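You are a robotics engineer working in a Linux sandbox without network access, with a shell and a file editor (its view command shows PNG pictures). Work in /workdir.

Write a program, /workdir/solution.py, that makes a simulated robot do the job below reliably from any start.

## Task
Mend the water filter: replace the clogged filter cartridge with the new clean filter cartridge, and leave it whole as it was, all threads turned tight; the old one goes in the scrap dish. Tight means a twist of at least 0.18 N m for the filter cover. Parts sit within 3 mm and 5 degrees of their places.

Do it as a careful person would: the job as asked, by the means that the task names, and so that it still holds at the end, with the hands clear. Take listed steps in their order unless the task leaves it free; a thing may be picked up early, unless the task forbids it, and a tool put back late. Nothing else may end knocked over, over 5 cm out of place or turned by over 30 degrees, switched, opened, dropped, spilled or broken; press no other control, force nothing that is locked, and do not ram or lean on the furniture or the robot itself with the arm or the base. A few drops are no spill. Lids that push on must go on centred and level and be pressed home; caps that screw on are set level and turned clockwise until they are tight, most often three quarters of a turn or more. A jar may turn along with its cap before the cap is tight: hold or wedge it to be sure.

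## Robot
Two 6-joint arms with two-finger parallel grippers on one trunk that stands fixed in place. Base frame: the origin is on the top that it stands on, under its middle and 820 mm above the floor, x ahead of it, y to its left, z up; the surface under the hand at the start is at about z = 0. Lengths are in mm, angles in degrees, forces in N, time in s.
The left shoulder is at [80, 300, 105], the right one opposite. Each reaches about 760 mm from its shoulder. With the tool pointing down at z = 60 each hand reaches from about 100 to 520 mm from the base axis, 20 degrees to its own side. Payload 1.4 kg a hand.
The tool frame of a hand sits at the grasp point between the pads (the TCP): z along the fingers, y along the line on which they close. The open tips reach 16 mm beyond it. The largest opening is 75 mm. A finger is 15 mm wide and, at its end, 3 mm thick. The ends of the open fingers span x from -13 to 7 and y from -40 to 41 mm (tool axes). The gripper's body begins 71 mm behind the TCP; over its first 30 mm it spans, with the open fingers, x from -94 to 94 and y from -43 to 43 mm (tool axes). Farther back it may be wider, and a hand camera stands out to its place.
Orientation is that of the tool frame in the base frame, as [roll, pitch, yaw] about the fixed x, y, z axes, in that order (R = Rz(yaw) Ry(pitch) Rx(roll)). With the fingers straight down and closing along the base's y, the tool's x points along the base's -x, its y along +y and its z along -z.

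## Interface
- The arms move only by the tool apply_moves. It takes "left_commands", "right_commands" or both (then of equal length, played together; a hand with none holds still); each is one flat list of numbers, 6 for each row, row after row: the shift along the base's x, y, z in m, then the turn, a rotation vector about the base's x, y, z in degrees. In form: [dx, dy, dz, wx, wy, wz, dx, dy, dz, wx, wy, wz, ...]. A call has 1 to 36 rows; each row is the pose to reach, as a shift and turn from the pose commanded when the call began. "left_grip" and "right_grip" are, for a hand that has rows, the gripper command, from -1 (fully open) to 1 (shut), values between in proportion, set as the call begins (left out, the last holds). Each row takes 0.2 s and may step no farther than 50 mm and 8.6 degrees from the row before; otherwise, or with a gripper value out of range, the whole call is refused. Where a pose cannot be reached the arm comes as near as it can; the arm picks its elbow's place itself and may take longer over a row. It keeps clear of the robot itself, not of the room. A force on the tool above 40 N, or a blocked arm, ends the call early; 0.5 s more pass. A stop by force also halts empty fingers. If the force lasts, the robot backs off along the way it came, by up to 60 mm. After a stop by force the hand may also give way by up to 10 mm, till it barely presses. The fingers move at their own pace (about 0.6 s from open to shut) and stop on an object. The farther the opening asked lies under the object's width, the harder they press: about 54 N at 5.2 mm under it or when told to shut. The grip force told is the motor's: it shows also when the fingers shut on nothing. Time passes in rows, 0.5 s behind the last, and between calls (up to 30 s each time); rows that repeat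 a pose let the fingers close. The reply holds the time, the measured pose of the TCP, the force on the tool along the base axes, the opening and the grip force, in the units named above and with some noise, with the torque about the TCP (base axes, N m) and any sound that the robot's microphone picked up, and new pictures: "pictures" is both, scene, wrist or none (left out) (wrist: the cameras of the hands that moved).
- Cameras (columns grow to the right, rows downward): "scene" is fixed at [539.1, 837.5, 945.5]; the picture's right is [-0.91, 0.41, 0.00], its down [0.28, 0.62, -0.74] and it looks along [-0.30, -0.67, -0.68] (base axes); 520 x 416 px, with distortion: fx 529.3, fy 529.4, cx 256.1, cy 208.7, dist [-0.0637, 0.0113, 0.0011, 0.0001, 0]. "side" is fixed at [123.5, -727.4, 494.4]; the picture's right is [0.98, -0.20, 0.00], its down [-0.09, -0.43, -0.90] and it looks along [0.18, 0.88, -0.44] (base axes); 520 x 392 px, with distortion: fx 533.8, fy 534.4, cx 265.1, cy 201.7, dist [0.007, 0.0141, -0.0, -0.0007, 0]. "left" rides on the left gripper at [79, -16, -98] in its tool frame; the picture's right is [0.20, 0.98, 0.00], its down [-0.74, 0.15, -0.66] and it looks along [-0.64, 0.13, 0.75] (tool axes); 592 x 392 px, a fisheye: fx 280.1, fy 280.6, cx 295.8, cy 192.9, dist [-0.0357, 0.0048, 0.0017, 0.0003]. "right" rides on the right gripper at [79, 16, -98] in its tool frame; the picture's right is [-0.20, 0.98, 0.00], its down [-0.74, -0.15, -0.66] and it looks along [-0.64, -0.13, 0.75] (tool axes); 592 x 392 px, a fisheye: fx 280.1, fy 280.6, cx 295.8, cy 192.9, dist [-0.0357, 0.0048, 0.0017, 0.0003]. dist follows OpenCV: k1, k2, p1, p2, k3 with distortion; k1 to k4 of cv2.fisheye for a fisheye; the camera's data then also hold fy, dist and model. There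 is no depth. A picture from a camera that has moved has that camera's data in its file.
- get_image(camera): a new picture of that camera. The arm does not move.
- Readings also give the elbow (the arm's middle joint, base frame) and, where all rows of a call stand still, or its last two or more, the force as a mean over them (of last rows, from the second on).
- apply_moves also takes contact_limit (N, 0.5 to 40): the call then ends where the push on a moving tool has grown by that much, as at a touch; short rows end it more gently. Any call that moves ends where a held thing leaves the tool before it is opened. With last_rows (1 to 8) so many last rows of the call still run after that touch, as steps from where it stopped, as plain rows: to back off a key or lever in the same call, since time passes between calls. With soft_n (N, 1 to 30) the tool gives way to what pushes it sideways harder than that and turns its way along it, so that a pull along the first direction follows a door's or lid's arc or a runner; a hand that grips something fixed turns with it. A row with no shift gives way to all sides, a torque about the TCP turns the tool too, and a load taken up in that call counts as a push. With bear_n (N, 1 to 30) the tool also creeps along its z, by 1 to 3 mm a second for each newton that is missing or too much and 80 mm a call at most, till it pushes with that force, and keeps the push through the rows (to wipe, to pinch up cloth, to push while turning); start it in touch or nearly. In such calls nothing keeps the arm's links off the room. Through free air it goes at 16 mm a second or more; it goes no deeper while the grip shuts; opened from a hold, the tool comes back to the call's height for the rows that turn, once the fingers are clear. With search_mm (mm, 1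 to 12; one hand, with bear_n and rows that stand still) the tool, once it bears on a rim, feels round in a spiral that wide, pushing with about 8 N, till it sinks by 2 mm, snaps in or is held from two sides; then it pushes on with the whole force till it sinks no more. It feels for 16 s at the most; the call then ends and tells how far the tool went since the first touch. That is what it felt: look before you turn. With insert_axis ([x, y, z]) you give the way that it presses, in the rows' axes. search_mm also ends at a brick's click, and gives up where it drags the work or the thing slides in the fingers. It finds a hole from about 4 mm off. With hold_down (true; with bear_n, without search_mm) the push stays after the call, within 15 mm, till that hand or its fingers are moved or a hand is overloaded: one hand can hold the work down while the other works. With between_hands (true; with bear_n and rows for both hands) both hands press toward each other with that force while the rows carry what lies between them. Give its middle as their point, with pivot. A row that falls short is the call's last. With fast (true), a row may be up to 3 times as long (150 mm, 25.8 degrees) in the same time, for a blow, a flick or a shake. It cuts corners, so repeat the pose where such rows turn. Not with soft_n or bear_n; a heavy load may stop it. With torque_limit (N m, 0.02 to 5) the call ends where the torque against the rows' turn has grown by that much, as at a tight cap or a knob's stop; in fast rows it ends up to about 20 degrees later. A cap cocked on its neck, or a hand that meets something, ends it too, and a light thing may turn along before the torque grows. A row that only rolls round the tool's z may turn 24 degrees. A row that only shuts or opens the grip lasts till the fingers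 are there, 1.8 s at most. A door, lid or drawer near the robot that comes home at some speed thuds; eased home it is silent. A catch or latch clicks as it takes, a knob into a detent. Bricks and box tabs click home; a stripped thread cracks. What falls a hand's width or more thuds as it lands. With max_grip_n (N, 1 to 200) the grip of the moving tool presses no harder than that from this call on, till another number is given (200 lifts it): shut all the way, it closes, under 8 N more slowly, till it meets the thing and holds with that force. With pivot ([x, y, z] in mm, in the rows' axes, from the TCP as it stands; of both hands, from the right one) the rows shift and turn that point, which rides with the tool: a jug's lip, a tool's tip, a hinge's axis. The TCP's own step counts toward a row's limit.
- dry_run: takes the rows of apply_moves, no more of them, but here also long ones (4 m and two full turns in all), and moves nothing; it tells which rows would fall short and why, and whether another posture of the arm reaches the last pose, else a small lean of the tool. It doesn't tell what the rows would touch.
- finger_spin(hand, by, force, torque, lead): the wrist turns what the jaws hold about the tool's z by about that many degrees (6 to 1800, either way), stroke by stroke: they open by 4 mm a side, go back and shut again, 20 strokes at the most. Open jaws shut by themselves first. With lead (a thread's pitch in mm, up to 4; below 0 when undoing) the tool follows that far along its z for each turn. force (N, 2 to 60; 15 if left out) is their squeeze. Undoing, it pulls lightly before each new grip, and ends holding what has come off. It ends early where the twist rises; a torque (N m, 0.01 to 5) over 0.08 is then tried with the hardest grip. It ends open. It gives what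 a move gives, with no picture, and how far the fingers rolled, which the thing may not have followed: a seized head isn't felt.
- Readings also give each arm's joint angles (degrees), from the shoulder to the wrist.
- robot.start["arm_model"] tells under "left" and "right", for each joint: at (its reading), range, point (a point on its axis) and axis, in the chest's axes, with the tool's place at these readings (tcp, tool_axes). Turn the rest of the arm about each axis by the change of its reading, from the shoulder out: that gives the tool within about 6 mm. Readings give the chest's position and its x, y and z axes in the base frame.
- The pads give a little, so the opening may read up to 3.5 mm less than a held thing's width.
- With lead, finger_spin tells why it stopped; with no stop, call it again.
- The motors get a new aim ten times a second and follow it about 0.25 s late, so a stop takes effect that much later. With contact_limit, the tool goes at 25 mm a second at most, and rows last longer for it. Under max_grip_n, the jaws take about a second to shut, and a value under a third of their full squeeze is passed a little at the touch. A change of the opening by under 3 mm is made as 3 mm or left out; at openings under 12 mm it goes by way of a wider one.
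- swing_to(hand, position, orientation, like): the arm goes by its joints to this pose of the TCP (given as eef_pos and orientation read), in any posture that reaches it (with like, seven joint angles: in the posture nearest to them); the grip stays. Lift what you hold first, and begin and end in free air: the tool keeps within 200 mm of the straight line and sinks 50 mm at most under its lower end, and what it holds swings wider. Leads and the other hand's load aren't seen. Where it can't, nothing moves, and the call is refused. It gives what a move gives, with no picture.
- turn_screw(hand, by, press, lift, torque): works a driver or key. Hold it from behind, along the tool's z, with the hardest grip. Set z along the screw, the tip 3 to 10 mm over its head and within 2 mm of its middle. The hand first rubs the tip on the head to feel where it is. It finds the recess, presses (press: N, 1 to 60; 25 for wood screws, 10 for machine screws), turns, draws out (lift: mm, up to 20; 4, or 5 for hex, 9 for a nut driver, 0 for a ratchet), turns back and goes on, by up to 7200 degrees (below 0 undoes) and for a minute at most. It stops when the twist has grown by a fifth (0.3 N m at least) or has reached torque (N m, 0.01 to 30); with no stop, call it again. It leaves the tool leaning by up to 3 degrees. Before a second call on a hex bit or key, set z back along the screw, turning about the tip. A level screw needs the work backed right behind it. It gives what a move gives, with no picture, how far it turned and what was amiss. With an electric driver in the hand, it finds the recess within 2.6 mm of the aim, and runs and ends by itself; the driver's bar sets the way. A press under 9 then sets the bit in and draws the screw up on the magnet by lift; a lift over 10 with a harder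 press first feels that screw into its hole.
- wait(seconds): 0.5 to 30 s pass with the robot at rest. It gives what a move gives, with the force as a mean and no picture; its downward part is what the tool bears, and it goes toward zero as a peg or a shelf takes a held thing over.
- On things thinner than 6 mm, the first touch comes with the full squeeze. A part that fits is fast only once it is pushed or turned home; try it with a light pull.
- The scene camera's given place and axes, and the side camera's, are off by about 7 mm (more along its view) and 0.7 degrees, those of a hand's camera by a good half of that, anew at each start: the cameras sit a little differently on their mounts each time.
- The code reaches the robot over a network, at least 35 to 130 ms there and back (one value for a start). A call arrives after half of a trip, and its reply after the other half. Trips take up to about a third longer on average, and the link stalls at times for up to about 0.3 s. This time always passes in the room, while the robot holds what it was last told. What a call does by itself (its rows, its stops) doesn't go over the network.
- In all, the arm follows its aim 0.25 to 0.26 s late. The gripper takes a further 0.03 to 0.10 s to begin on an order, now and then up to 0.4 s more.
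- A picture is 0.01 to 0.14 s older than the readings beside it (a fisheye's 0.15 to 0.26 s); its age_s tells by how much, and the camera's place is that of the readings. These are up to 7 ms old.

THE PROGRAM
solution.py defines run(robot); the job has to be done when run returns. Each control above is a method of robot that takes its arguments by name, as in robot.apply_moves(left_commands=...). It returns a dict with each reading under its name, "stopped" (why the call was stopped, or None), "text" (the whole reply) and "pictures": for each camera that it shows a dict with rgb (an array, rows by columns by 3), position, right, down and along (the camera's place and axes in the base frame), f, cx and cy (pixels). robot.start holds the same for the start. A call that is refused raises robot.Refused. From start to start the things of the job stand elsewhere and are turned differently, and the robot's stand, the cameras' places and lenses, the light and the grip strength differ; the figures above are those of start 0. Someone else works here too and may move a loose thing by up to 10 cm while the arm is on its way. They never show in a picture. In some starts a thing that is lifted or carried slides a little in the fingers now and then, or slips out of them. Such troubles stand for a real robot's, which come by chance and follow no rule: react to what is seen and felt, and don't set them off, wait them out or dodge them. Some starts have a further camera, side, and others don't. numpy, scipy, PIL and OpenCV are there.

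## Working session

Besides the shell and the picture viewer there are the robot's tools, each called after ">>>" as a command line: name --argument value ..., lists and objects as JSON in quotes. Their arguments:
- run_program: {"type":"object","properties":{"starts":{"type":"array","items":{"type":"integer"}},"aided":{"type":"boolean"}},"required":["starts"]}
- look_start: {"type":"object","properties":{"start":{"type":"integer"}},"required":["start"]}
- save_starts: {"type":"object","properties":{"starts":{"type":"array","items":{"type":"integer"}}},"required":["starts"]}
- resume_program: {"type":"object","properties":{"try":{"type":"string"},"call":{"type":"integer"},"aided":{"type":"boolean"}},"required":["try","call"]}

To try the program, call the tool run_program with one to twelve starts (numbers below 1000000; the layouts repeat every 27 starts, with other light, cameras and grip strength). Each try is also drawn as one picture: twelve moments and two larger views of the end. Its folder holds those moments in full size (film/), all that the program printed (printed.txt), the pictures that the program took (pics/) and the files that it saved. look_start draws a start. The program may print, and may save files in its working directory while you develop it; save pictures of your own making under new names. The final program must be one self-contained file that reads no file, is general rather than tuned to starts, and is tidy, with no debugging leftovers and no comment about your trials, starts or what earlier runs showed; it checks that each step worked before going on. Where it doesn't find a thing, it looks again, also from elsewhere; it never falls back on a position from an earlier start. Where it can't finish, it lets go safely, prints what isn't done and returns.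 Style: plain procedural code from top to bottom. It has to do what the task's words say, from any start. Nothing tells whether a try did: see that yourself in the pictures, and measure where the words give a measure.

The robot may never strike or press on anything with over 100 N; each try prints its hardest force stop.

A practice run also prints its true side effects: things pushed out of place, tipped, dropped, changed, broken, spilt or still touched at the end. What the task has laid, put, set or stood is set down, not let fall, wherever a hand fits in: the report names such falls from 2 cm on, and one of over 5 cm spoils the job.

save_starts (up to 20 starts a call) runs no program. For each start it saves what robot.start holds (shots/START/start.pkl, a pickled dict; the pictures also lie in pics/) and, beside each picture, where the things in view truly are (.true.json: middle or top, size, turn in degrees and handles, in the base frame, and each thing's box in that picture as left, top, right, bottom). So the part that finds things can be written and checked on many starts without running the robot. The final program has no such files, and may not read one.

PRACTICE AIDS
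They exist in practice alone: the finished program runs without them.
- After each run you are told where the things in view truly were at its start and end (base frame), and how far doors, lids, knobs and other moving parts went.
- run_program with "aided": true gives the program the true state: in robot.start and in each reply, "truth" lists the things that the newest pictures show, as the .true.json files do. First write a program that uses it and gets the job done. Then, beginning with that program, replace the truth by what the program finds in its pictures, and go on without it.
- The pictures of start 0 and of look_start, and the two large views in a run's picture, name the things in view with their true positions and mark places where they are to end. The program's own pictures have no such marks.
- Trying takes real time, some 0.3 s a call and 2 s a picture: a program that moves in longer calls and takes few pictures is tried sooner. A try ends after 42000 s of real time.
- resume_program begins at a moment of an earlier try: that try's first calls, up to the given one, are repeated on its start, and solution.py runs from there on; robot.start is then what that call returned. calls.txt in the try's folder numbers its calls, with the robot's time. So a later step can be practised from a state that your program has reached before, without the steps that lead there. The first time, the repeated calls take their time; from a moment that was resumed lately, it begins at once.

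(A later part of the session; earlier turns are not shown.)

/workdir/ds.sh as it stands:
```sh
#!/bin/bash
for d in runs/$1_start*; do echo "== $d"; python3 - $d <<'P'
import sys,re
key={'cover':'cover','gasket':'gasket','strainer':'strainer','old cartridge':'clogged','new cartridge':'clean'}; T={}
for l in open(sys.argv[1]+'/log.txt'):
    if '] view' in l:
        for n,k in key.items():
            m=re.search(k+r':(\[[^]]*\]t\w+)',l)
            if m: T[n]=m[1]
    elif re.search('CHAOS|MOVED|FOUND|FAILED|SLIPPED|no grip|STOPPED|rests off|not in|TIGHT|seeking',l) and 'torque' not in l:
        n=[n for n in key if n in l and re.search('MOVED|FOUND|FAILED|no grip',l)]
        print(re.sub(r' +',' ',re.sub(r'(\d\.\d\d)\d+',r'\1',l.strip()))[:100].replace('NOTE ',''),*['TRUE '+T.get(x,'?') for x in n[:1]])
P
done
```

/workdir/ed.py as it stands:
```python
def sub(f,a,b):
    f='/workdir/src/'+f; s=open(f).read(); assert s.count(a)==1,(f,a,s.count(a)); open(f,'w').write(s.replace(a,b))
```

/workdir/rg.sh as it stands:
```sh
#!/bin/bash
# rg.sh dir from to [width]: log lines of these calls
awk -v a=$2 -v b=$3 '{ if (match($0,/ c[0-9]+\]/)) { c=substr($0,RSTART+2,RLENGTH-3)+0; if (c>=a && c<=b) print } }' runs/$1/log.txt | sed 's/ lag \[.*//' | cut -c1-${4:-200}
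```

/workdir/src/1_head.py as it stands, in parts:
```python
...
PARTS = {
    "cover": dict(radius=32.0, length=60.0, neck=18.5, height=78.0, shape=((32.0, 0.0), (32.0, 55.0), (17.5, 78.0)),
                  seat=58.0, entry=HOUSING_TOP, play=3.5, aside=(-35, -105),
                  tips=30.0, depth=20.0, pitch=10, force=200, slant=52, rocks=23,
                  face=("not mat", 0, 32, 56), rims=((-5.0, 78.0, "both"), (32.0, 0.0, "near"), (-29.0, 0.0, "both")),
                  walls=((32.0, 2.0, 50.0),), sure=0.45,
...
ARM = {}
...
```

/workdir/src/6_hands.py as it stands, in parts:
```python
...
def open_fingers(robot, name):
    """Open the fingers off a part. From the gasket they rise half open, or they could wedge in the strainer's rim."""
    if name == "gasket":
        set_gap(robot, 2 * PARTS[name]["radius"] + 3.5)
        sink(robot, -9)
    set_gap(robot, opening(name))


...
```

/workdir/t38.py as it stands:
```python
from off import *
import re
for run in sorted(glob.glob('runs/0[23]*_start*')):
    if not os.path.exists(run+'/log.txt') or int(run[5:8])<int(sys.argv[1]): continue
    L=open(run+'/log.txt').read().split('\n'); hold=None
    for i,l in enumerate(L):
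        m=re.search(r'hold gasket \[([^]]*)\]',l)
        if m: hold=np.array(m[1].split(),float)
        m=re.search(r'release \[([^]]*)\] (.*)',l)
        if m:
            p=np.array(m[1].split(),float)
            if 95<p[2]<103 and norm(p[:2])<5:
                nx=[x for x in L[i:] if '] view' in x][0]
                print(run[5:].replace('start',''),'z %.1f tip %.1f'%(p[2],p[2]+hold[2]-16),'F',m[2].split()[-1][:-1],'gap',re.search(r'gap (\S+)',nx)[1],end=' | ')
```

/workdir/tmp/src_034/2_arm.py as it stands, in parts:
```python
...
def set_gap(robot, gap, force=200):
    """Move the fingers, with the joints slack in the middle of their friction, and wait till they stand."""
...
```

>>> resume_program --try "034_start2713" --call 364 --aided true

```text
start 2713: the program ran to its end; ended at 2152 s after 1212 calls; force stops 0; side effects: none; picture: runs/035_start2713/film.png
truly, at the start (base frame, mm): clean filter cartridge middle [353.0, -151.0, 50.0], turned -89.0 degrees; filter cover middle [302.0, -43.0, 88.0], turned -89.0 degrees; filter scrap top [255.0, 228.0, 16.0], turned -89.0 degrees; roller heater switch middle [447.0, 306.0, 28.0], turned to -0.0 degrees (shut 0.0, open 50.0); rechargeable cell middle [381.0, -366.0, 8.0], turned -69.0 degrees; roller heater lid middle [516.0, 381.0, 102.0], turned to -0.0 degrees (shut 0.0, open 95.0); wax heat dial middle [422.0, 155.0, 40.0], turned to 0.0 degrees (shut 0.0, open 140.0); hair dryer switch middle [344.0, 427.0, 48.0], turned to -0.0 degrees (shut 0.0, open 50.0); curling wand cord middle [539.0, -280.0, 49.0]; curling wand switch middle [276.0, -366.0, 44.0], turned to -0.0 degrees (shut 0.0, open 50.0); sprung minus contact middle [505.0, -374.0, 24.0], slid to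 -0.0 (shut 0.0, open 4.0); hair dryer middle [327.0, 394.0, 36.0], turned -89.0 degrees; roller heater middle [517.0, 381.0, 35.0], turned -89.0 degrees; battery charger middle [518.0, -374.0, 14.0], turned -89.0 degrees; scrap dish middle [255.0, 228.0, 22.0], turned -89.0 degrees; wax warmer middle [509.0, 156.0, 38.0], turned -89.0 degrees
truly, at the end (base frame, mm): clean filter cartridge middle [302.0, -44.0, 68.0], turned -64.0 degrees; mesh strainer middle [301.0, -44.0, 95.0], turned -71.0 degrees; filter gasket middle [246.0, 30.0, 15.0], turned 179.0 degrees; filter cover middle [275.0, -149.0, 51.0], turned 67.0 degrees; clogged filter cartridge middle [256.0, 229.0, 54.0], turned -51.0 degrees; filter scrap top [256.0, 228.0, 16.0], turned -89.0 degrees; water filter housing middle [302.0, -43.0, 38.0], turned -89.0 degrees; water filter work board middle [296.0, 29.0, 15.0], turned -89.0 degrees; hair dryer switch middle [344.0, 427.0, 48.0], turned to -0.0 degrees (shut 0.0, open 50.0); hair dryer middle [327.0, 394.0, 36.0], turned -89.0 degrees; hot roller middle [350.0, 485.0, 30.0], turned 91.0 degrees; roller heater lid middle [516.0, 381.0, 102.0], turned to -0.0 degrees (shut 0.0, open 95.0); roller heater switch middle [447.0, 306.0, 28.0], turned to -0.0 degrees (shut 0.0, open 50.0); wax heat dial middle [422.0, 155.0, 40.0], turned to 0.0 degrees (shut 0.0, open 140.0); nail lamp button middle [542.0, -108.0, 109.0], slid to -0.0 (shut 0.0, open 3.0); scrap dish middle [256.0, 228.0, 22.0], turned -89.0 degrees
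truly, parts that move: roller heater switch turns from 0 (shut) to 50 (open) degrees: -0 at the start, -0 to -0 on the way, -0 at the end; roller heater lid turns from 0 (shut) to 95 (open) degrees: -0 at the start, -0 to -0 on the way, -0 at the end; wax heat dial turns from 0 (shut) to 140 (open) degrees: 0 at the start, 0 to 0 on the way, 0 at the end; hair dryer switch turns from 0 (shut) to 50 (open) degrees: -0 at the start, -0 to -0 on the way, -0 at the end; curling wand switch turns from 0 (shut) to 50 (open) degrees: -0 at the start, -0 to -0 on the way, -0 at the end; sprung minus contact slides from 0 (shut) to 4 (open) mm: -0 at the start, -0 to -0 on the way, -0 at the end; nail lamp button slides from 0 (shut) to 3 (open) mm: -0 at the start, -0 to -0 on the way, -0 at the end; cleaner start button slides from 0 (shut) to 3 (open) mm: -0 at the start, -0 to -0 on the way, -0 at the end
```

```bash
cd /workdir && python3 t38.py 35; echo; ./ds.sh 035 | cut -c1-110; grep -A1 "release \[.* 9[0-9]\." runs/035_start2713/log.txt | grep follow | cut -c1-130 | head -5
```

```text
035_2713 z 98.0 tip 100.4 F 3.1 gap 38.9 | 035_2713 z 98.5 tip 99.7 F 4.5 gap 39.2 | 035_2713 z 97.4 tip 100.8 F 2.2 gap 38.9 | 035_2713 z 97.8 tip 97.1 F 3.5 gap 38.9 | 035_2713 z 100.5 tip 101.5 F 4.3 gap 38.9 | 035_2713 z 98.5 tip 100.6 F 3.0 gap 38.9 | 035_2713 z 97.1 tip 99.2 F 2.8 gap 38.9 | 035_2713 z 97.5 tip 99.1 F 1.9 gap 39.2 | 035_2713 z 100.3 tip 105.0 F 4.0 gap 38.9 | 035_2713 z 98.4 tip 99.9 F 3.7 gap 39.2 | 035_2713 z 98.5 tip 100.2 F 3.9 gap 39.2 | 
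== runs/035_start2713
[608 c42] MOVED gasket filter [ 0.91 -0.64 100.07] 0 TRUE [303, -43, 102]t0
[653 c80] MOVED gasket mat [-54.86 74.66 12. ] 0 TRUE [246, 31, 15]t0
[734 c144] MOVED gasket filter [ -1.36 -1.44 100.1 ] 0 TRUE [301, -44, 102]t0
[742 c151] no grip gasket 39.2 [-0.42 0.78 11.64] TRUE [301, -44, 102]t0
[821 c204] seeking gasket [ 0. 0. 105.] 0.17 [-11. -1. 106.] 90
[899 c254] MOVED gasket mat [-55.19 75.42 12. ] 0 TRUE [246, 31, 15]t180
[982 c315] not in gasket [ -0.43 -1.07 103.12]
[997 c328] not in gasket [ -1.19 -0.97 103.19]
[1074 c356] not in gasket [ -0.21 -1.22 103.54]
[1102 c379] not in gasket [ -0.35 -1.05 103.51]
[1127 c399] MOVED gasket filter [ 1.68 1.25 98.19] 0 TRUE [303, -42, 102]t180
[1165 c428] rests off [-55.72 74.18 8.53] 12.0
[1175 c438] MOVED gasket mat [-57.67 72.7 12. ] 0 TRUE [243, 29, 15]t180
[1207 c466] not in gasket [ -0.32 -0.72 104.59]
[1237 c478] not in gasket [ -1.7 -0.38 105.35]
[1272 c497] not in gasket [ 2.3 -2.24 105.3 ]
[1282 c505] not in gasket [ -0.98 -2.04 104.58]
[1310 c529] MOVED gasket filter [ 2.28 -0.58 98.71] 0 TRUE [304, -44, 102]t180
[1362 c568] rests off [-54.74 73.95 7.99] 12.0
[1372 c578] MOVED gasket mat [-56.93 73.38 12. ] 0 TRUE [244, 29, 15]t180
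[1434 c628] MOVED gasket filter [ 1.49 -0.3 99.77] 0 TRUE [303, -43, 102]t180
[1476 c664] MOVED gasket mat [-55.13 75.05 12. ] 0 TRUE [246, 31, 15]t180
[1535 c713] MOVED gasket filter [ -0.61 0.09 100.04] 0 TRUE [301, -43, 102]t180
[1578 c750] MOVED gasket mat [-55.83 75.01 12. ] 0 TRUE [245, 31, 15]t180
[1610 c778] not in gasket [ 0.07 -0.64 103.4 ]
[1667 c811] not in gasket [ -1.5 0.61 104.99]
[1699 c836] MOVED gasket filter [ 0.76 0.3 100.11] 0 TRUE [302, -43, 102]t180
[1743 c872] MOVED gasket mat [-55.59 74.48 12. ] 0 TRUE [245, 31, 15]t180
[1800 c918] MOVED gasket filter [ 0.02 -1.04 99.96] 0 TRUE [302, -44, 102]t180
[1839 c952] MOVED gasket mat [-56.96 72.25 12. ] 0 TRUE [244, 28, 15]t180
[1888 c992] MOVED gasket astray [ -3.44 -3.9 102.33] 0 TRUE [298, -47, 105]t141
[1942 c1035] MOVED gasket mat [-55.86 74.55 12. ] 0 TRUE [245, 31, 15]t180
[2017 c1095] MOVED gasket filter [-0.41 -0.61 99.87] 0 TRUE [301, -44, 102]t180
[2044 c1119] rests off [-54.89 73.92 9.32] 12.0
[2055 c1129] MOVED gasket mat [-57.79 73.2 12. ] 0 TRUE [243, 29, 15]t180
[2103 c1170] MOVED gasket filter [-0.81 -1.28 99.84] 0 TRUE [301, -44, 102]t180
[2141 c1203] MOVED gasket mat [-55.46 74.35 12. ] 0 TRUE [246, 30, 15]t180
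[603 c37]   follow 6 PRESS d [ 0. -2.  0.  0.  0.  0.] e [ 0.04  0.12  0.03 -0.07  0.08 -0.05] mm [ 0.2  0.2 -0.8] lag [0.39 1.51 
[729 c139]   follow 6 PRESS d [ 0. -2.  0.  0.  0.  0.] e [-0.07  0.44  0.03 -0.11 -0.01  0.03] mm [ 0.6  0.1 -2.7] lag [0.36 1.47
[1122 c394]   follow 6 PRESS d [ 0. -2.  0.  0.  0.  0.] e [ 0.    0.37 -0.04 -0.01 -0.08  0.01] mm [-0.1  0.4 -2.1] lag [0.42 1.5
[1305 c524]   follow 6 PRESS d [ 0. -2.  0.  0.  0.  0.] e [-0.04  0.31  0.03 -0.07  0.04 -0.06] mm [ 0.4  0.  -1.8] lag [0.42 1.5
[1530 c708]   follow 6 PRESS d [ 0. -2.  0.  0.  0.  0.] e [-0.08  0.25  0.06 -0.04 -0.01  0.03] mm [ 0.3 -0.3 -1.7] lag [0.39 1.5
```

```bash
cd /workdir && ./rg.sh 035_start2713 128 182 330 | sed -E 's/(clean|cover|clogged|housing|scrap dish):\[[^]]*\]t[0-9A-Za-z]+ ?//g; s/ +/ /g' | cut -c1-190
```

```text
[714 c128] follow 6 PRESS d [0. 0. 0. 0. 0. 0.] e [-0.01 0.48 -0.06 0.03 -0.2 -0.01] mm [-0.1 0.6 -2.5]
[714 c128] trim [-0.45 0.85 -0.67] [False False True] [-0.35 0.22 -0.09]
[716 c130] follow 6 PRESS d [0. 0. 0. 0. 0. 0.] e [ 0.06 -0.12 0.11 -0.09 0. 0.06] mm [-0.3 0.2 0.2]
[716 c130] trim [-0.3 0.64 -0.46] [False False True] [-0.35 0.22 -0.03]
[719 c132] follow 6 PRESS d [0. 0. 0. 0. 0. 0.] e [ 0.04 0.01 -0.04 0.03 0.22 0.04] mm [ 0.3 -0.2 0.1]
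[719 c132] trim [ 0.48 -0.05 -0.37] [False False False] [-0.35 0.22 -0.06]
[719 c133] view 19 by check_hold tool [ -2.6 -3.5 127.8] gap 22.9 mesh strainer:[303, -44, 95]t0 gasket:[301, -45, 113]t2 
[719 c133] hold gasket [-1.28 0.07 17.22] 0.42 [-0.57 0.19 16.35] 0.45 1.8
[719 c133] miss [ 0.6 -0.21 -0.58] 0.5515214762139995
[724 c135] follow 8 PRESS d [0. 3. 0. 0. 0. 0.] e [ 0.01 -0.59 -0.14 -0.02 -0.08 0. ] mm [0.2 0.6 3.9]
[724 c135] sunk to [ 0.03 -0.8 98.48] [-2.2, -1.4, 4.5]
[724 c135] release [ 0.03 -0.8 98.48] [-2.2, -1.4, 4.5]
[729 c139] follow 6 PRESS d [ 0. -2. 0. 0. 0. 0.] e [-0.07 0.44 0.03 -0.11 -0.01 0.03] mm [ 0.6 0.1 -2.7]
[734 c143] follow 5 free d [-0. 2. -6. 6. 0. -0.] e [-0.05 -0.01 0.72 -0.41 0.01 0.05] mm [-0.4 -0.8 -2.9]
[734 c144] view 20 by find_part tool [ -2. -3.7 134.6] gap 39.2 mesh strainer:[301, -45, 95]t0 gasket:[301, -44, 102]t0 
[734 c144] spot gasket -> [ -1.4 -1.4 100.1]r[-0. -0. -0.]
[734 c144] MOVED gasket filter [ -1.36 -1.44 100.1 ] 0
[736 c146] follow 5 free d [ 0. -1. -0. -0. 0. -0.] e [-0.12 0.13 0.26 -0.12 -0.1 -0.07] mm [ 0.1 -0.6 -1.8]
[739 c149] view 21 by find_part tool [ -1.7 -3.4 136.9] gap 39.2 mesh strainer:[301, -45, 95]t0 gasket:[301, -44, 102]t0 
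[739 c149] spot gasket -> [-1.4 -1.3 99.9]r[ 0. -0. -0.]
[742 c151] follow 5 free d [ 0. -1. 5. -5. 0. -0.] e [-0.01 -2.23 0.65 -0.82 -0.19 0.26] mm [-0.4 0.6 9.8]
[742 c151] NOTE no grip gasket 39.2 [-0.42 0.78 11.64]
[747 c155] follow 6 PRESS d [ 0. -2. 0. 0. 0. 0.] e [-0.1 0.05 0.07 -0.14 -0.11 0. ] mm [ 0.5 0.1 -0.6]
[752 c159] follow 5 free d [ 0. 4. -6. 6. 0. -0.] e [-0.01 -0.05 0.79 -0.55 0.01 -0.05] mm [-0.3 -0.5 -3.1]
[754 c161] follow 5 free d [ 0. 0. -1. 1. -0. 0.] e [-0.09 -0.1 0.39 -0.09 -0.08 -0.03] mm [-0.5 -1. -1. ]
[757 c164] view 22 by find_part tool [ -2.2 -3.6 137.9] gap 39.2 mesh strainer:[302, -44, 95]t0 gasket:[290, -45, 105]t90 
[757 c164] spot gasket -> None
[760 c166] follow 5 free d [-0. 0. -3. 2. -0. -0.] e [ 0.02 0.43 0.18 -0.01 0.11 0.02] mm [-0.1 -0.3 -3.1]
[762 c168] follow 5 free d [ 0. -17. 16. -7. 0. 0.] e [-0.02 -0.37 0.73 -0.31 -0.25 0.42] mm [-1.8 -0.5 -1.3]
[762 c169] view 23 by look_from tool [-35.3 -33.3 168.7] gap 39.2 mesh strainer:[302, -44, 95]t0 gasket:[290, -45, 105]t90 
[762 c169] spot gasket -> None
[767 c171] follow 14 free d [ -6. 8. -10. 8. -11. -68.] e [-0.01 0.39 -0.06 0.19 0.03 -0.04] mm [-0. -0.2 -1.9]
[767 c172] view 24 by look_from tool [ 17.1 -42.6 168. ] gap 39.2 mesh strainer:[302, -44, 95]t0 gasket:[290, -45, 105]t90 
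[767 c172] spot gasket -> None
[774 c174] follow 27 free d [ 11. -0. -0. 0. 22. 136.] e [ 0.04 0.16 0.47 -0.79 0.19 0.11] mm [ 1.5 1.4 -3. ]
[774 c175] view 25 by look_from tool [-40.4 19.5 167. ] gap 39.2 mesh strainer:[302, -44, 95]t0 gasket:[290, -45, 105]t90 
[774 c175] spot gasket -> None
[782 c179] follow 14 free d [ -4. -9. 10. -8. -11. -68.] e [0.15 0.25 0.13 0.03 0.18 0.25] mm [-0.5 0.1 -1.8]
[782 c180] view 26 by look_from tool [-40.5 -29.9 168.1] gap 75.1 mesh strainer:[302, -44, 95]t0 gasket:[290, -45, 105]t90 
[786 c182] follow 11 free d [ 12. 31. -45. 9. -0. -1.] e [-0. 0.16 0.63 -0.33 0.11 0.05] mm [ 0.3 -0.2 -3.8]
```

```bash
cd /workdir && python3 - <<'P'
from ed import sub
sub('6_hands.py','''    if name == "gasket":
        set_gap(robot, 2 * PARTS[name]["radius"] + 3.5)
''','''    loose = 2 * PARTS[name]["radius"] + 3.5
    if name == "gasket" and ARM["gap"] < loose:
        set_gap(robot, loose)
''')
P
./build.sh dev.py drill.py; rm -rf tmp/src_036; cp -r src tmp/src_036
```

```text
(no output)
```

>>> run_program --starts '[42,44]' --aided true

```text
start 42: the program ran to its end; ended at 2218 s after 1203 calls; force stops 1, the hardest at 40 N; side effects: none; picture: runs/036_start42/film.png
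truly, at the start (base frame, mm): clean filter cartridge middle [370.0, -144.0, 50.0], turned -87.0 degrees; filter cover middle [314.0, -39.0, 88.0], turned -87.0 degrees; filter scrap top [257.0, 231.0, 16.0], turned -87.0 degrees; roller heater switch middle [445.0, 316.0, 28.0], turned to -0.0 degrees (shut 0.0, open 50.0); rechargeable cell middle [407.0, -358.0, 8.0], turned -67.0 degrees; curling wand switch middle [302.0, -363.0, 44.0], turned to -0.0 degrees (shut 0.0, open 50.0); wax heat dial middle [426.0, 165.0, 40.0], turned to 0.0 degrees (shut 0.0, open 140.0); roller heater lid middle [511.0, 394.0, 102.0], turned to -0.0 degrees (shut 0.0, open 95.0); hair dryer switch middle [337.0, 433.0, 48.0], turned to -0.0 degrees (shut 0.0, open 50.0); roller heater middle [511.0, 394.0, 35.0], turned -87.0 degrees; hair dryer middle [321.0, 399.0, 36.0], turned -87.0 degrees; sprung minus contact middle [532.0, -361.0, 24.0], slid to -0.0 (shut 0.0, open 4.0); scrap dish middle [257.0, 231.0, 22.0], turned -87.0 degrees; curling wand cord middle [562.0, -265.0, 49.0]; wax warmer middle [514.0, 169.0, 38.0], turned -87.0 degrees; curling wand middle [312.0, -462.0, 18.0], turned -87.0 degrees
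truly, at the end (base frame, mm): clean filter cartridge middle [370.0, -161.0, 50.0], turned 4.0 degrees; mesh strainer middle [393.0, -82.0, 17.0], turned 149.0 degrees; filter gasket middle [254.0, 41.0, 15.0], turned 64.0 degrees; filter cover middle [239.0, 106.0, 43.0], turned -55.0 degrees; clogged filter cartridge middle [355.0, -121.0, 33.0], turned 115.0 degrees; filter scrap top [257.0, 231.0, 16.0], turned -87.0 degrees; hair dryer switch middle [337.0, 433.0, 48.0], turned to -0.0 degrees (shut 0.0, open 50.0); hair dryer middle [321.0, 399.0, 36.0], turned -87.0 degrees; curling wand switch middle [302.0, -363.0, 44.0], turned to -0.0 degrees (shut 0.0, open 50.0); hot roller middle [341.0, 490.0, 30.0], turned 93.0 degrees; roller heater lid middle [511.0, 394.0, 102.0], turned to -0.0 degrees (shut 0.0, open 95.0); roller heater switch middle [445.0, 316.0, 28.0], turned to -0.0 degrees (shut 0.0, open 50.0); curling wand middle [312.0, -462.0, 18.0], turned -87.0 degrees; scrap dish middle [257.0, 231.0, 22.0], turned -87.0 degrees; rechargeable cell middle [407.0, -358.0, 8.0], turned -67.0 degrees; roller heater middle [511.0, 394.0, 35.0], turned -87.0 degrees
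truly, parts that move: roller heater switch turns from 0 (shut) to 50 (open) degrees: -0 at the start, -0 to -0 on the way, -0 at the end; curling wand switch turns from 0 (shut) to 50 (open) degrees: -0 at the start, -0 to -0 on the way, -0 at the end; wax heat dial turns from 0 (shut) to 140 (open) degrees: 0 at the start, 0 to 0 on the way, 0 at the end; roller heater lid turns from 0 (shut) to 95 (open) degrees: -0 at the start, -0 to -0 on the way, -0 at the end; hair dryer switch turns from 0 (shut) to 50 (open) degrees: -0 at the start, -0 to -0 on the way, -0 at the end; sprung minus contact slides from 0 (shut) to 4 (open) mm: -0 at the start, -0 to -0 on the way, -0 at the end; lavender oil bottle pump slides from 0 (shut) to 14 (open) mm: -0 at the start, -0 to -0 on the way, -0 at the end; cleaner start button slides from 0 (shut) to 3 (open) mm: -0 at the start, -0 to -0 on the way, -0 at the end
The gasket slipped out of the fingers.

start 44: the program ran to its end; ended at 2193 s after 1256 calls; force stops 0; side effects: none; picture: runs/036_start44/film.png
truly, at the start (base frame, mm): clean filter cartridge middle [349.0, -206.0, 50.0], turned -94.0 degrees; filter cover middle [307.0, -95.0, 88.0], turned -94.0 degrees; filter scrap top [282.0, 179.0, 16.0], turned -94.0 degrees; hair dryer switch middle [385.0, 371.0, 48.0], turned to -0.0 degrees (shut 0.0, open 50.0); hair dryer middle [366.0, 339.0, 36.0], turned -94.0 degrees; roller heater switch middle [479.0, 242.0, 28.0], turned to -0.0 degrees (shut 0.0, open 50.0); curling wand cord middle [525.0, -349.0, 49.0]; roller heater lid middle [553.0, 312.0, 102.0], turned to -0.0 degrees (shut 0.0, open 95.0); hot roller middle [396.0, 427.0, 30.0], turned 86.0 degrees; rechargeable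 cell middle [360.0, -423.0, 8.0], turned -74.0 degrees; toothbrush charger middle [538.0, -304.0, 17.0], turned -94.0 degrees; roller heater middle [554.0, 312.0, 35.0], turned -94.0 degrees; nail lamp button middle [542.0, -179.0, 109.0], slid to -0.0 (shut 0.0, open 3.0); scrap dish middle [282.0, 179.0, 22.0], turned -94.0 degrees; sprung minus contact middle [484.0, -440.0, 24.0], slid to -0.0 (shut 0.0, open 4.0); curling wand switch middle [255.0, -415.0, 44.0], turned to -0.0 degrees (shut 0.0, open 50.0)
truly, at the end (base frame, mm): clean filter cartridge middle [349.0, -244.0, 50.0], turned 99.0 degrees; mesh strainer middle [454.0, -73.0, 9.0], turned 153.0 degrees; filter cover middle [157.0, -284.0, 35.0], turned 102.0 degrees; clogged filter cartridge middle [354.0, -13.0, 50.0], turned 147.0 degrees; filter scrap top [282.0, 179.0, 16.0], turned -94.0 degrees; water filter work board middle [307.0, -23.0, 15.0], turned -94.0 degrees; water filter housing middle [307.0, -95.0, 38.0], turned -91.0 degrees; wax heat dial middle [442.0, 94.0, 40.0], turned to 0.0 degrees (shut 0.0, open 140.0); hair dryer middle [366.0, 339.0, 36.0], turned -94.0 degrees; hair dryer switch middle [385.0, 371.0, 48.0], turned to -0.0 degrees (shut 0.0, open 50.0); hot roller middle [396.0, 427.0, 30.0], turned 86.0 degrees; wax warmer middle [529.0, 88.0, 38.0], turned -94.0 degrees; scrap dish middle [282.0, 179.0, 22.0], turned -94.0 degrees; nail lamp middle [525.0, -122.0, 53.0], turned -94.0 degrees; nail lamp button middle [542.0, -179.0, 109.0], slid to -0.0 (shut 0.0, open 3.0); cleaner start button middle [476.0, 512.0, 25.0], slid to -0.0 (shut 0.0, open 3.0)
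truly, parts that move: hair dryer switch turns from 0 (shut) to 50 (open) degrees: -0 at the start, -0 to -0 on the way, -0 at the end; roller heater switch turns from 0 (shut) to 50 (open) degrees: -0 at the start, -0 to -0 on the way, -0 at the end; roller heater lid turns from 0 (shut) to 95 (open) degrees: -0 at the start, -0 to -0 on the way, -0 at the end; nail lamp button slides from 0 (shut) to 3 (open) mm: -0 at the start, -0 to -0 on the way, -0 at the end; sprung minus contact slides from 0 (shut) to 4 (open) mm: -0 at the start, -0 to -0 on the way, -0 at the end; curling wand switch turns from 0 (shut) to 50 (open) degrees: -0 at the start, -0 to -0 on the way, -0 at the end; cleaner start button slides from 0 (shut) to 3 (open) mm: -0 at the start, -0 to -0 on the way, -0 at the end; ultrasonic cleaner lid turns from 0 (shut) to 100 (open) degrees: -0 at the start, -0 to -0 on the way, -0 at the end
```

```bash
cd /workdir; ./ds.sh 036 | cut -c1-125 | grep -v "^find_part"; grep -h "TXT" runs/036_start4*/log.txt | grep -v "left joints allow\|torque grew\|thud" | cut -c1-200 | head
```

```text
== runs/036_start42
[275 c138] CHAOS drop cover [ 30.45 101.93 69.99] 36.98
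[352 c182] seeking cover [-50. 119. 44.] -0.1 [-39. 116. 47.] 97
[397 c191] seeking cover [-23. 164. 44.] -1.0 [-51. 159. 59.] 136
[440 c200] seeking cover [ 0. 0. 91.] -0.08 [-12. -15. 76.] 116
[486 c209] seeking cover [-77. 74. 44.] -1.0 [-88. 84. 50.] 76
[531 c218] seeking cover [ 4. 119. 44.] -0.07 [-19. 129. 45.] 87
[576 c227] seeking cover [-23. 74. 44.] -1.0 [-54. 86. 58.] 135
[576 c227] FAILED cover Trouble('the cover is not to be found') Traceback (most recent call last): TRUE [261, 70, 44]t90
[647 c254] CHAOS drop new cartridge [ 54.52 -93.32 65.38] 43.21
[719 c298] seeking new cartridge [ 10. -157. 33.] 0.33 [ 27. -136. 33.] 90
[719 c298] FOUND new cartridge [ 44.13 -111.5 33. ] 90 TRUE [345, -179, 33]t90
[779 c332] MOVED new cartridge astray [ 60.06 -108.42 33. ] 89 TRUE [348, -161, 33]t90
[824 c364] MOVED new cartridge mat [ 40.14 -116.54 12. ] 1 TRUE [362, -153, 50]t0
[861 c389] CHAOS drop new cartridge [ 44.67 -88.18 43.27] 42.97
[937 c435] seeking new cartridge [ 16. -160. 33.] 0.36 [ 27. -136. 33.] 89
[937 c435] FOUND new cartridge [ 41.07 -109.05 33. ] 89 TRUE [346, -179, 33]t90
[1002 c472] MOVED new cartridge astray [ 65.98 -111.09 33. ] 89 TRUE [358, -170, 33]t90
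[1058 c512] MOVED new cartridge mat [ 48.35 -125.72 12. ] 0 TRUE [370, -161, 50]t0
[1102 c541] CHAOS drop gasket [-30.7 45.24 105.87] 0.28
[1112 c551] FOUND gasket [-28.63 45.29 18.93] 34 TRUE [282, 5, 24]t61
[1256 c631] no grip gasket 39.2 [-3.35 -4.62 8.97] TRUE [282, 5, 24]t60
[1297 c657] no grip gasket 39.2 [-3.57 -4.9 9.39] TRUE [282, 5, 24]t60
[1338 c683] no grip gasket 38.9 [-3.01 -6.8 9.52] TRUE [282, 5, 24]t60
[1379 c709] no grip gasket 38.9 [-0.85 -7.25 10.21] TRUE [282, 5, 24]t60
[1448 c755] STOPPED stopped in row 18 (right hand): the held thing left the tool; the commanded pose
[1454 c756] SLIPPED gasket [-34.51 73.36 69.97] 0.0
[1464 c765] MOVED gasket astray [-33.34 56.12 12. ] 0 TRUE [278, 15, 15]t180
[1524 c800] no grip gasket 0.0 [-3.66 1.11 1.33] TRUE [278, 15, 15]t180
[1597 c849] STOPPED stopped (right hand): the force on the tool passed its limit at 40 N (the readin
[1599 c850] no grip gasket 17.4 [-8.42 1.36 0.19] TRUE [282, 15, 15]t180
[1664 c899] MOVED gasket mat [-55.76 83.14 12. ] 0 TRUE [254, 41, 15]t180
[1673 c906] no grip gasket 39.4 [-5.7 -2. 11.74] TRUE [254, 41, 15]t180
[1689 c919] no grip gasket 39.4 [-5.98 -3.16 10.84] TRUE [254, 41, 15]t180
[1704 c932] no grip gasket 39.4 [-5.35 -2.49 11.34] TRUE [254, 41, 15]t180
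[1720 c945] no grip gasket 39.4 [-5.09 -3.38 10.48] TRUE [254, 41, 15]t180
[1736 c958] no grip gasket 39.4 [-5.68 -2.62 10.81] TRUE [254, 41, 15]t180
[1752 c971] no grip gasket 39.4 [-5.58 -3.52 9.72] TRUE [254, 41, 15]t180
[1768 c984] no grip gasket 39.4 [-6.11 -3.3 9.43] TRUE [254, 41, 15]t180
[1784 c997] no grip gasket 39.4 [-5.28 -3.29 9.97] TRUE [254, 41, 15]t180
[1789 c1001] FAILED gasket Trouble('the gasket could not be gripped') Traceback (most recent call la TRUE [254, 41, 15]t180
[1862 c1048] CHAOS drop strainer [ -9.31 0.6 132.55] 2.28
[1933 c1090] seeking strainer [ 0. 0. 102.5] -0.36 [ 1. -12. 86.] 27
[1959 c1099] seeking strainer [-38. 206. 21.] -0.36 [-52. 171. 32.] 32
[1984 c1108] seeking strainer [ 76. -46. 21.] -0.08 [ 74. -50. 19.] 7
[2010 c1117] seeking strainer [-68. 176. 21.] -0.29 [-71. 155. 56.] 24
[2036 c1126] seeking strainer [ -2. 227. 21.] -1.0 [ -1. 227. 33.] 70
[2061 c1135] seeking strainer [-77. 221. 21.] -1.0 [-63. 180. 33.] 89
[2061 c1135] FAILED strainer Trouble('the strainer is not to be found') Traceback (most recent call  TRUE [393, -82, 17]t180
[2160 c1188] seeking old cartridge [ 0. 0. 77.] -0.15 [-10. -11. 62.] 162
[2194 c1197] seeking old cartridge [ 1. -94. 33.] 0.28 [ 28. -88. 34.] 89
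[2194 c1197] FAILED old cartridge Trouble('the old cartridge is out of reach') Traceback (most recen TRUE [355, -121, 33]t90
== runs/036_start44
[271 c136] CHAOS drop cover [ 9.31 120.43 55.04] 38.99
[353 c182] seeking cover [-158. 107. 44.] -1.0 [-143. 123. 40.] 115
[398 c191] seeking cover [-179. 155. 44.] 0.26 [-169. 156. 40.] 121
[398 c191] FOUND cover [-194.79 159.65 55.57] 121 TRUE [154, 71, 35]t123
[495 c233] rests off [-15.17 98. 41.33] 12.0
[501 c239] MOVED cover astray [-13.28 94.79 43.97] 88 TRUE [266, 19, 44]t90
[633 c310] rests off [-47.94 93.81 19.83] 12.0
[636 c313] rests off [-47.44 93.85 20.34] 12.0
[639 c316] rests off [-47.66 93.61 19.7 ] 12.0
[654 c327] MOVED cover mat [-59.28 98.68 12. ] 1 TRUE [253, 8, 51]t0
[687 c350] CHAOS drop cover [ 26.04 104.57 41.72] 37.34
[768 c396] seeking cover [-35. 173. 44.] 0.27 [-31. 164. 50.] 108
[768 c396] FOUND cover [ -3.61 171.58 59.12] 108 TRUE [278, 69, 46]t104
[856 c437] MOVED cover mat [-51.09 97.21 12. ] 0 TRUE [261, 5, 51]t0
[895 c462] CHAOS drop cover [ -24.15 -104.22 73.58] 37.05
[955 c497] FAILED cover Trouble("a place is out of the arm's reach") in find_part TRUE [157, -284, 35]t123
[994 c524] CHAOS drop new cartridge [-24.16 130.51 74.57] 43.54
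[1068 c568] seeking new cartridge [-92. 101. 33.] 0.35 [-69. 111. 33.] 90
[1068 c568] FOUND new cartridge [-41.6 123.87 33. ] 90 TRUE [238, 17, 33]t90
[1134 c602] MOVED new cartridge mat [ 51.35 -144.4 12. ] 1 TRUE [350, -243, 50]t0
[1170 c625] CHAOS drop new cartridge [ -1.01 109.57 57.51] 42.90
[1245 c671] seeking new cartridge [-74. 77. 33.] 0.31 [-49. 88. 33.] 90
[1245 c671] FOUND new cartridge [-21.43 99.64 33. ] 90 TRUE [256, -7, 33]t90
[1314 c708] MOVED new cartridge mat [ 50.48 -144.73 12. ] 1 TRUE [349, -244, 50]t0
[1346 c729] CHAOS drop gasket [ 44.16 0.41 107.02] 0.40
[1356 c739] FOUND gasket [71.15 -1.47 12. ] 0 TRUE [378, -101, 15]t180
[1423 c784] MOVED gasket mat [-55.71 74.66 12. ] 0 TRUE [256, -17, 15]t180
[1444 c802] CHAOS drop gasket [-41.68 7.37 103.87] 0.79
[1454 c812] FOUND gasket [-68.28 3.83 12. ] 0 TRUE [239, -86, 15]t0
[1510 c853] MOVED gasket mat [-57.63 74.03 12. ] 0 TRUE [254, -17, 15]t0
[1544 c879] CHAOS drop strainer [ 15.26 -50.32 102.42] 0.77
[1549 c885] FOUND strainer [ 13.54 -49.63 18.38] 18 TRUE [318, -147, 24]t23
[1642 c942] MOVED strainer mat [-48.63 132.9 12. ] 1 TRUE [267, 40, 17]t0
[1680 c970] CHAOS drop strainer [ 43.12 8.46 103.13] 1.28
[1755 c1016] seeking strainer [ 0. 0. 102.5] -0.56 [ 5. -29. 104.] 34
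[1779 c1025] seeking strainer [127. 26. 21.] -0.09 [143. 31. 11.] 19
[1804 c1034] seeking strainer [-119. -202. 21.] -0.63 [-110. -191. 18.] 46
[1804 c1034] FAILED strainer Trouble("a place is out of the arm's reach") in find_part TRUE [454, -73, 9]t12
[1856 c1064] CHAOS drop old cartridge [-43.39 151.57 45.38] 49.30
[1931 c1108] seeking old cartridge [-20. 110. 33.] 0.37 [ -9. 118. 34.] 88
[1931 c1108] FOUND old cartridge [-31.96 137.29 32.99] 88 TRUE [312, 19, 33]t90
[1998 c1143] MOVED old cartridge mat [42.76 84.41 12. ] 1 TRUE [354, -14, 50]t0
[2044 c1172] CHAOS drop old cartridge [ -3.59 116.56 64.85] 47.38
[2119 c1216] seeking old cartridge [-50. 125. 33.] 0.31 [-46. 138. 34.] 88
[2119 c1216] FOUND old cartridge [-18.97 124.92 32.99] 88 TRUE [264, 50, 33]t90
[2181 c1244] rests off [40.9 85.45 14.81] 12.0
[2184 c1247] rests off [41.63 85.12 15.25] 12.0
[2187 c1250] rests off [41.75 84.95 15.24] 12.0
[2193 c1256] MOVED old cartridge mat [42.25 84.56 12. ] 0 TRUE [354, -13, 50]t0
[1448 c755] TXT apply_moves stopped in row 18 (right hand): the held thing left the tool; the commanded pose is now the measured one
[1597 c849] TXT wait stops so far: 1, the hardest at 40 N
[1597 c849] TXT wait stopped (right hand): the force on the tool passed its limit at 40 N (the readings are from after the stop); the commanded pose is now the measured one
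[1598 c850] TXT wait stops so far: 1, the hardest at 40 N
[1599 c851] TXT apply_moves stops so far: 1, the hardest at 40 N
[1600 c852] TXT wait stops so far: 1, the hardest at 40 N
[1601 c853] TXT apply_moves stops so far: 1, the hardest at 40 N
[1603 c854] TXT wait stops so far: 1, the hardest at 40 N
[1604 c855] TXT apply_moves stops so far: 1, the hardest at 40 N
[1605 c856] TXT wait stops so far: 1, the hardest at 40 N
```

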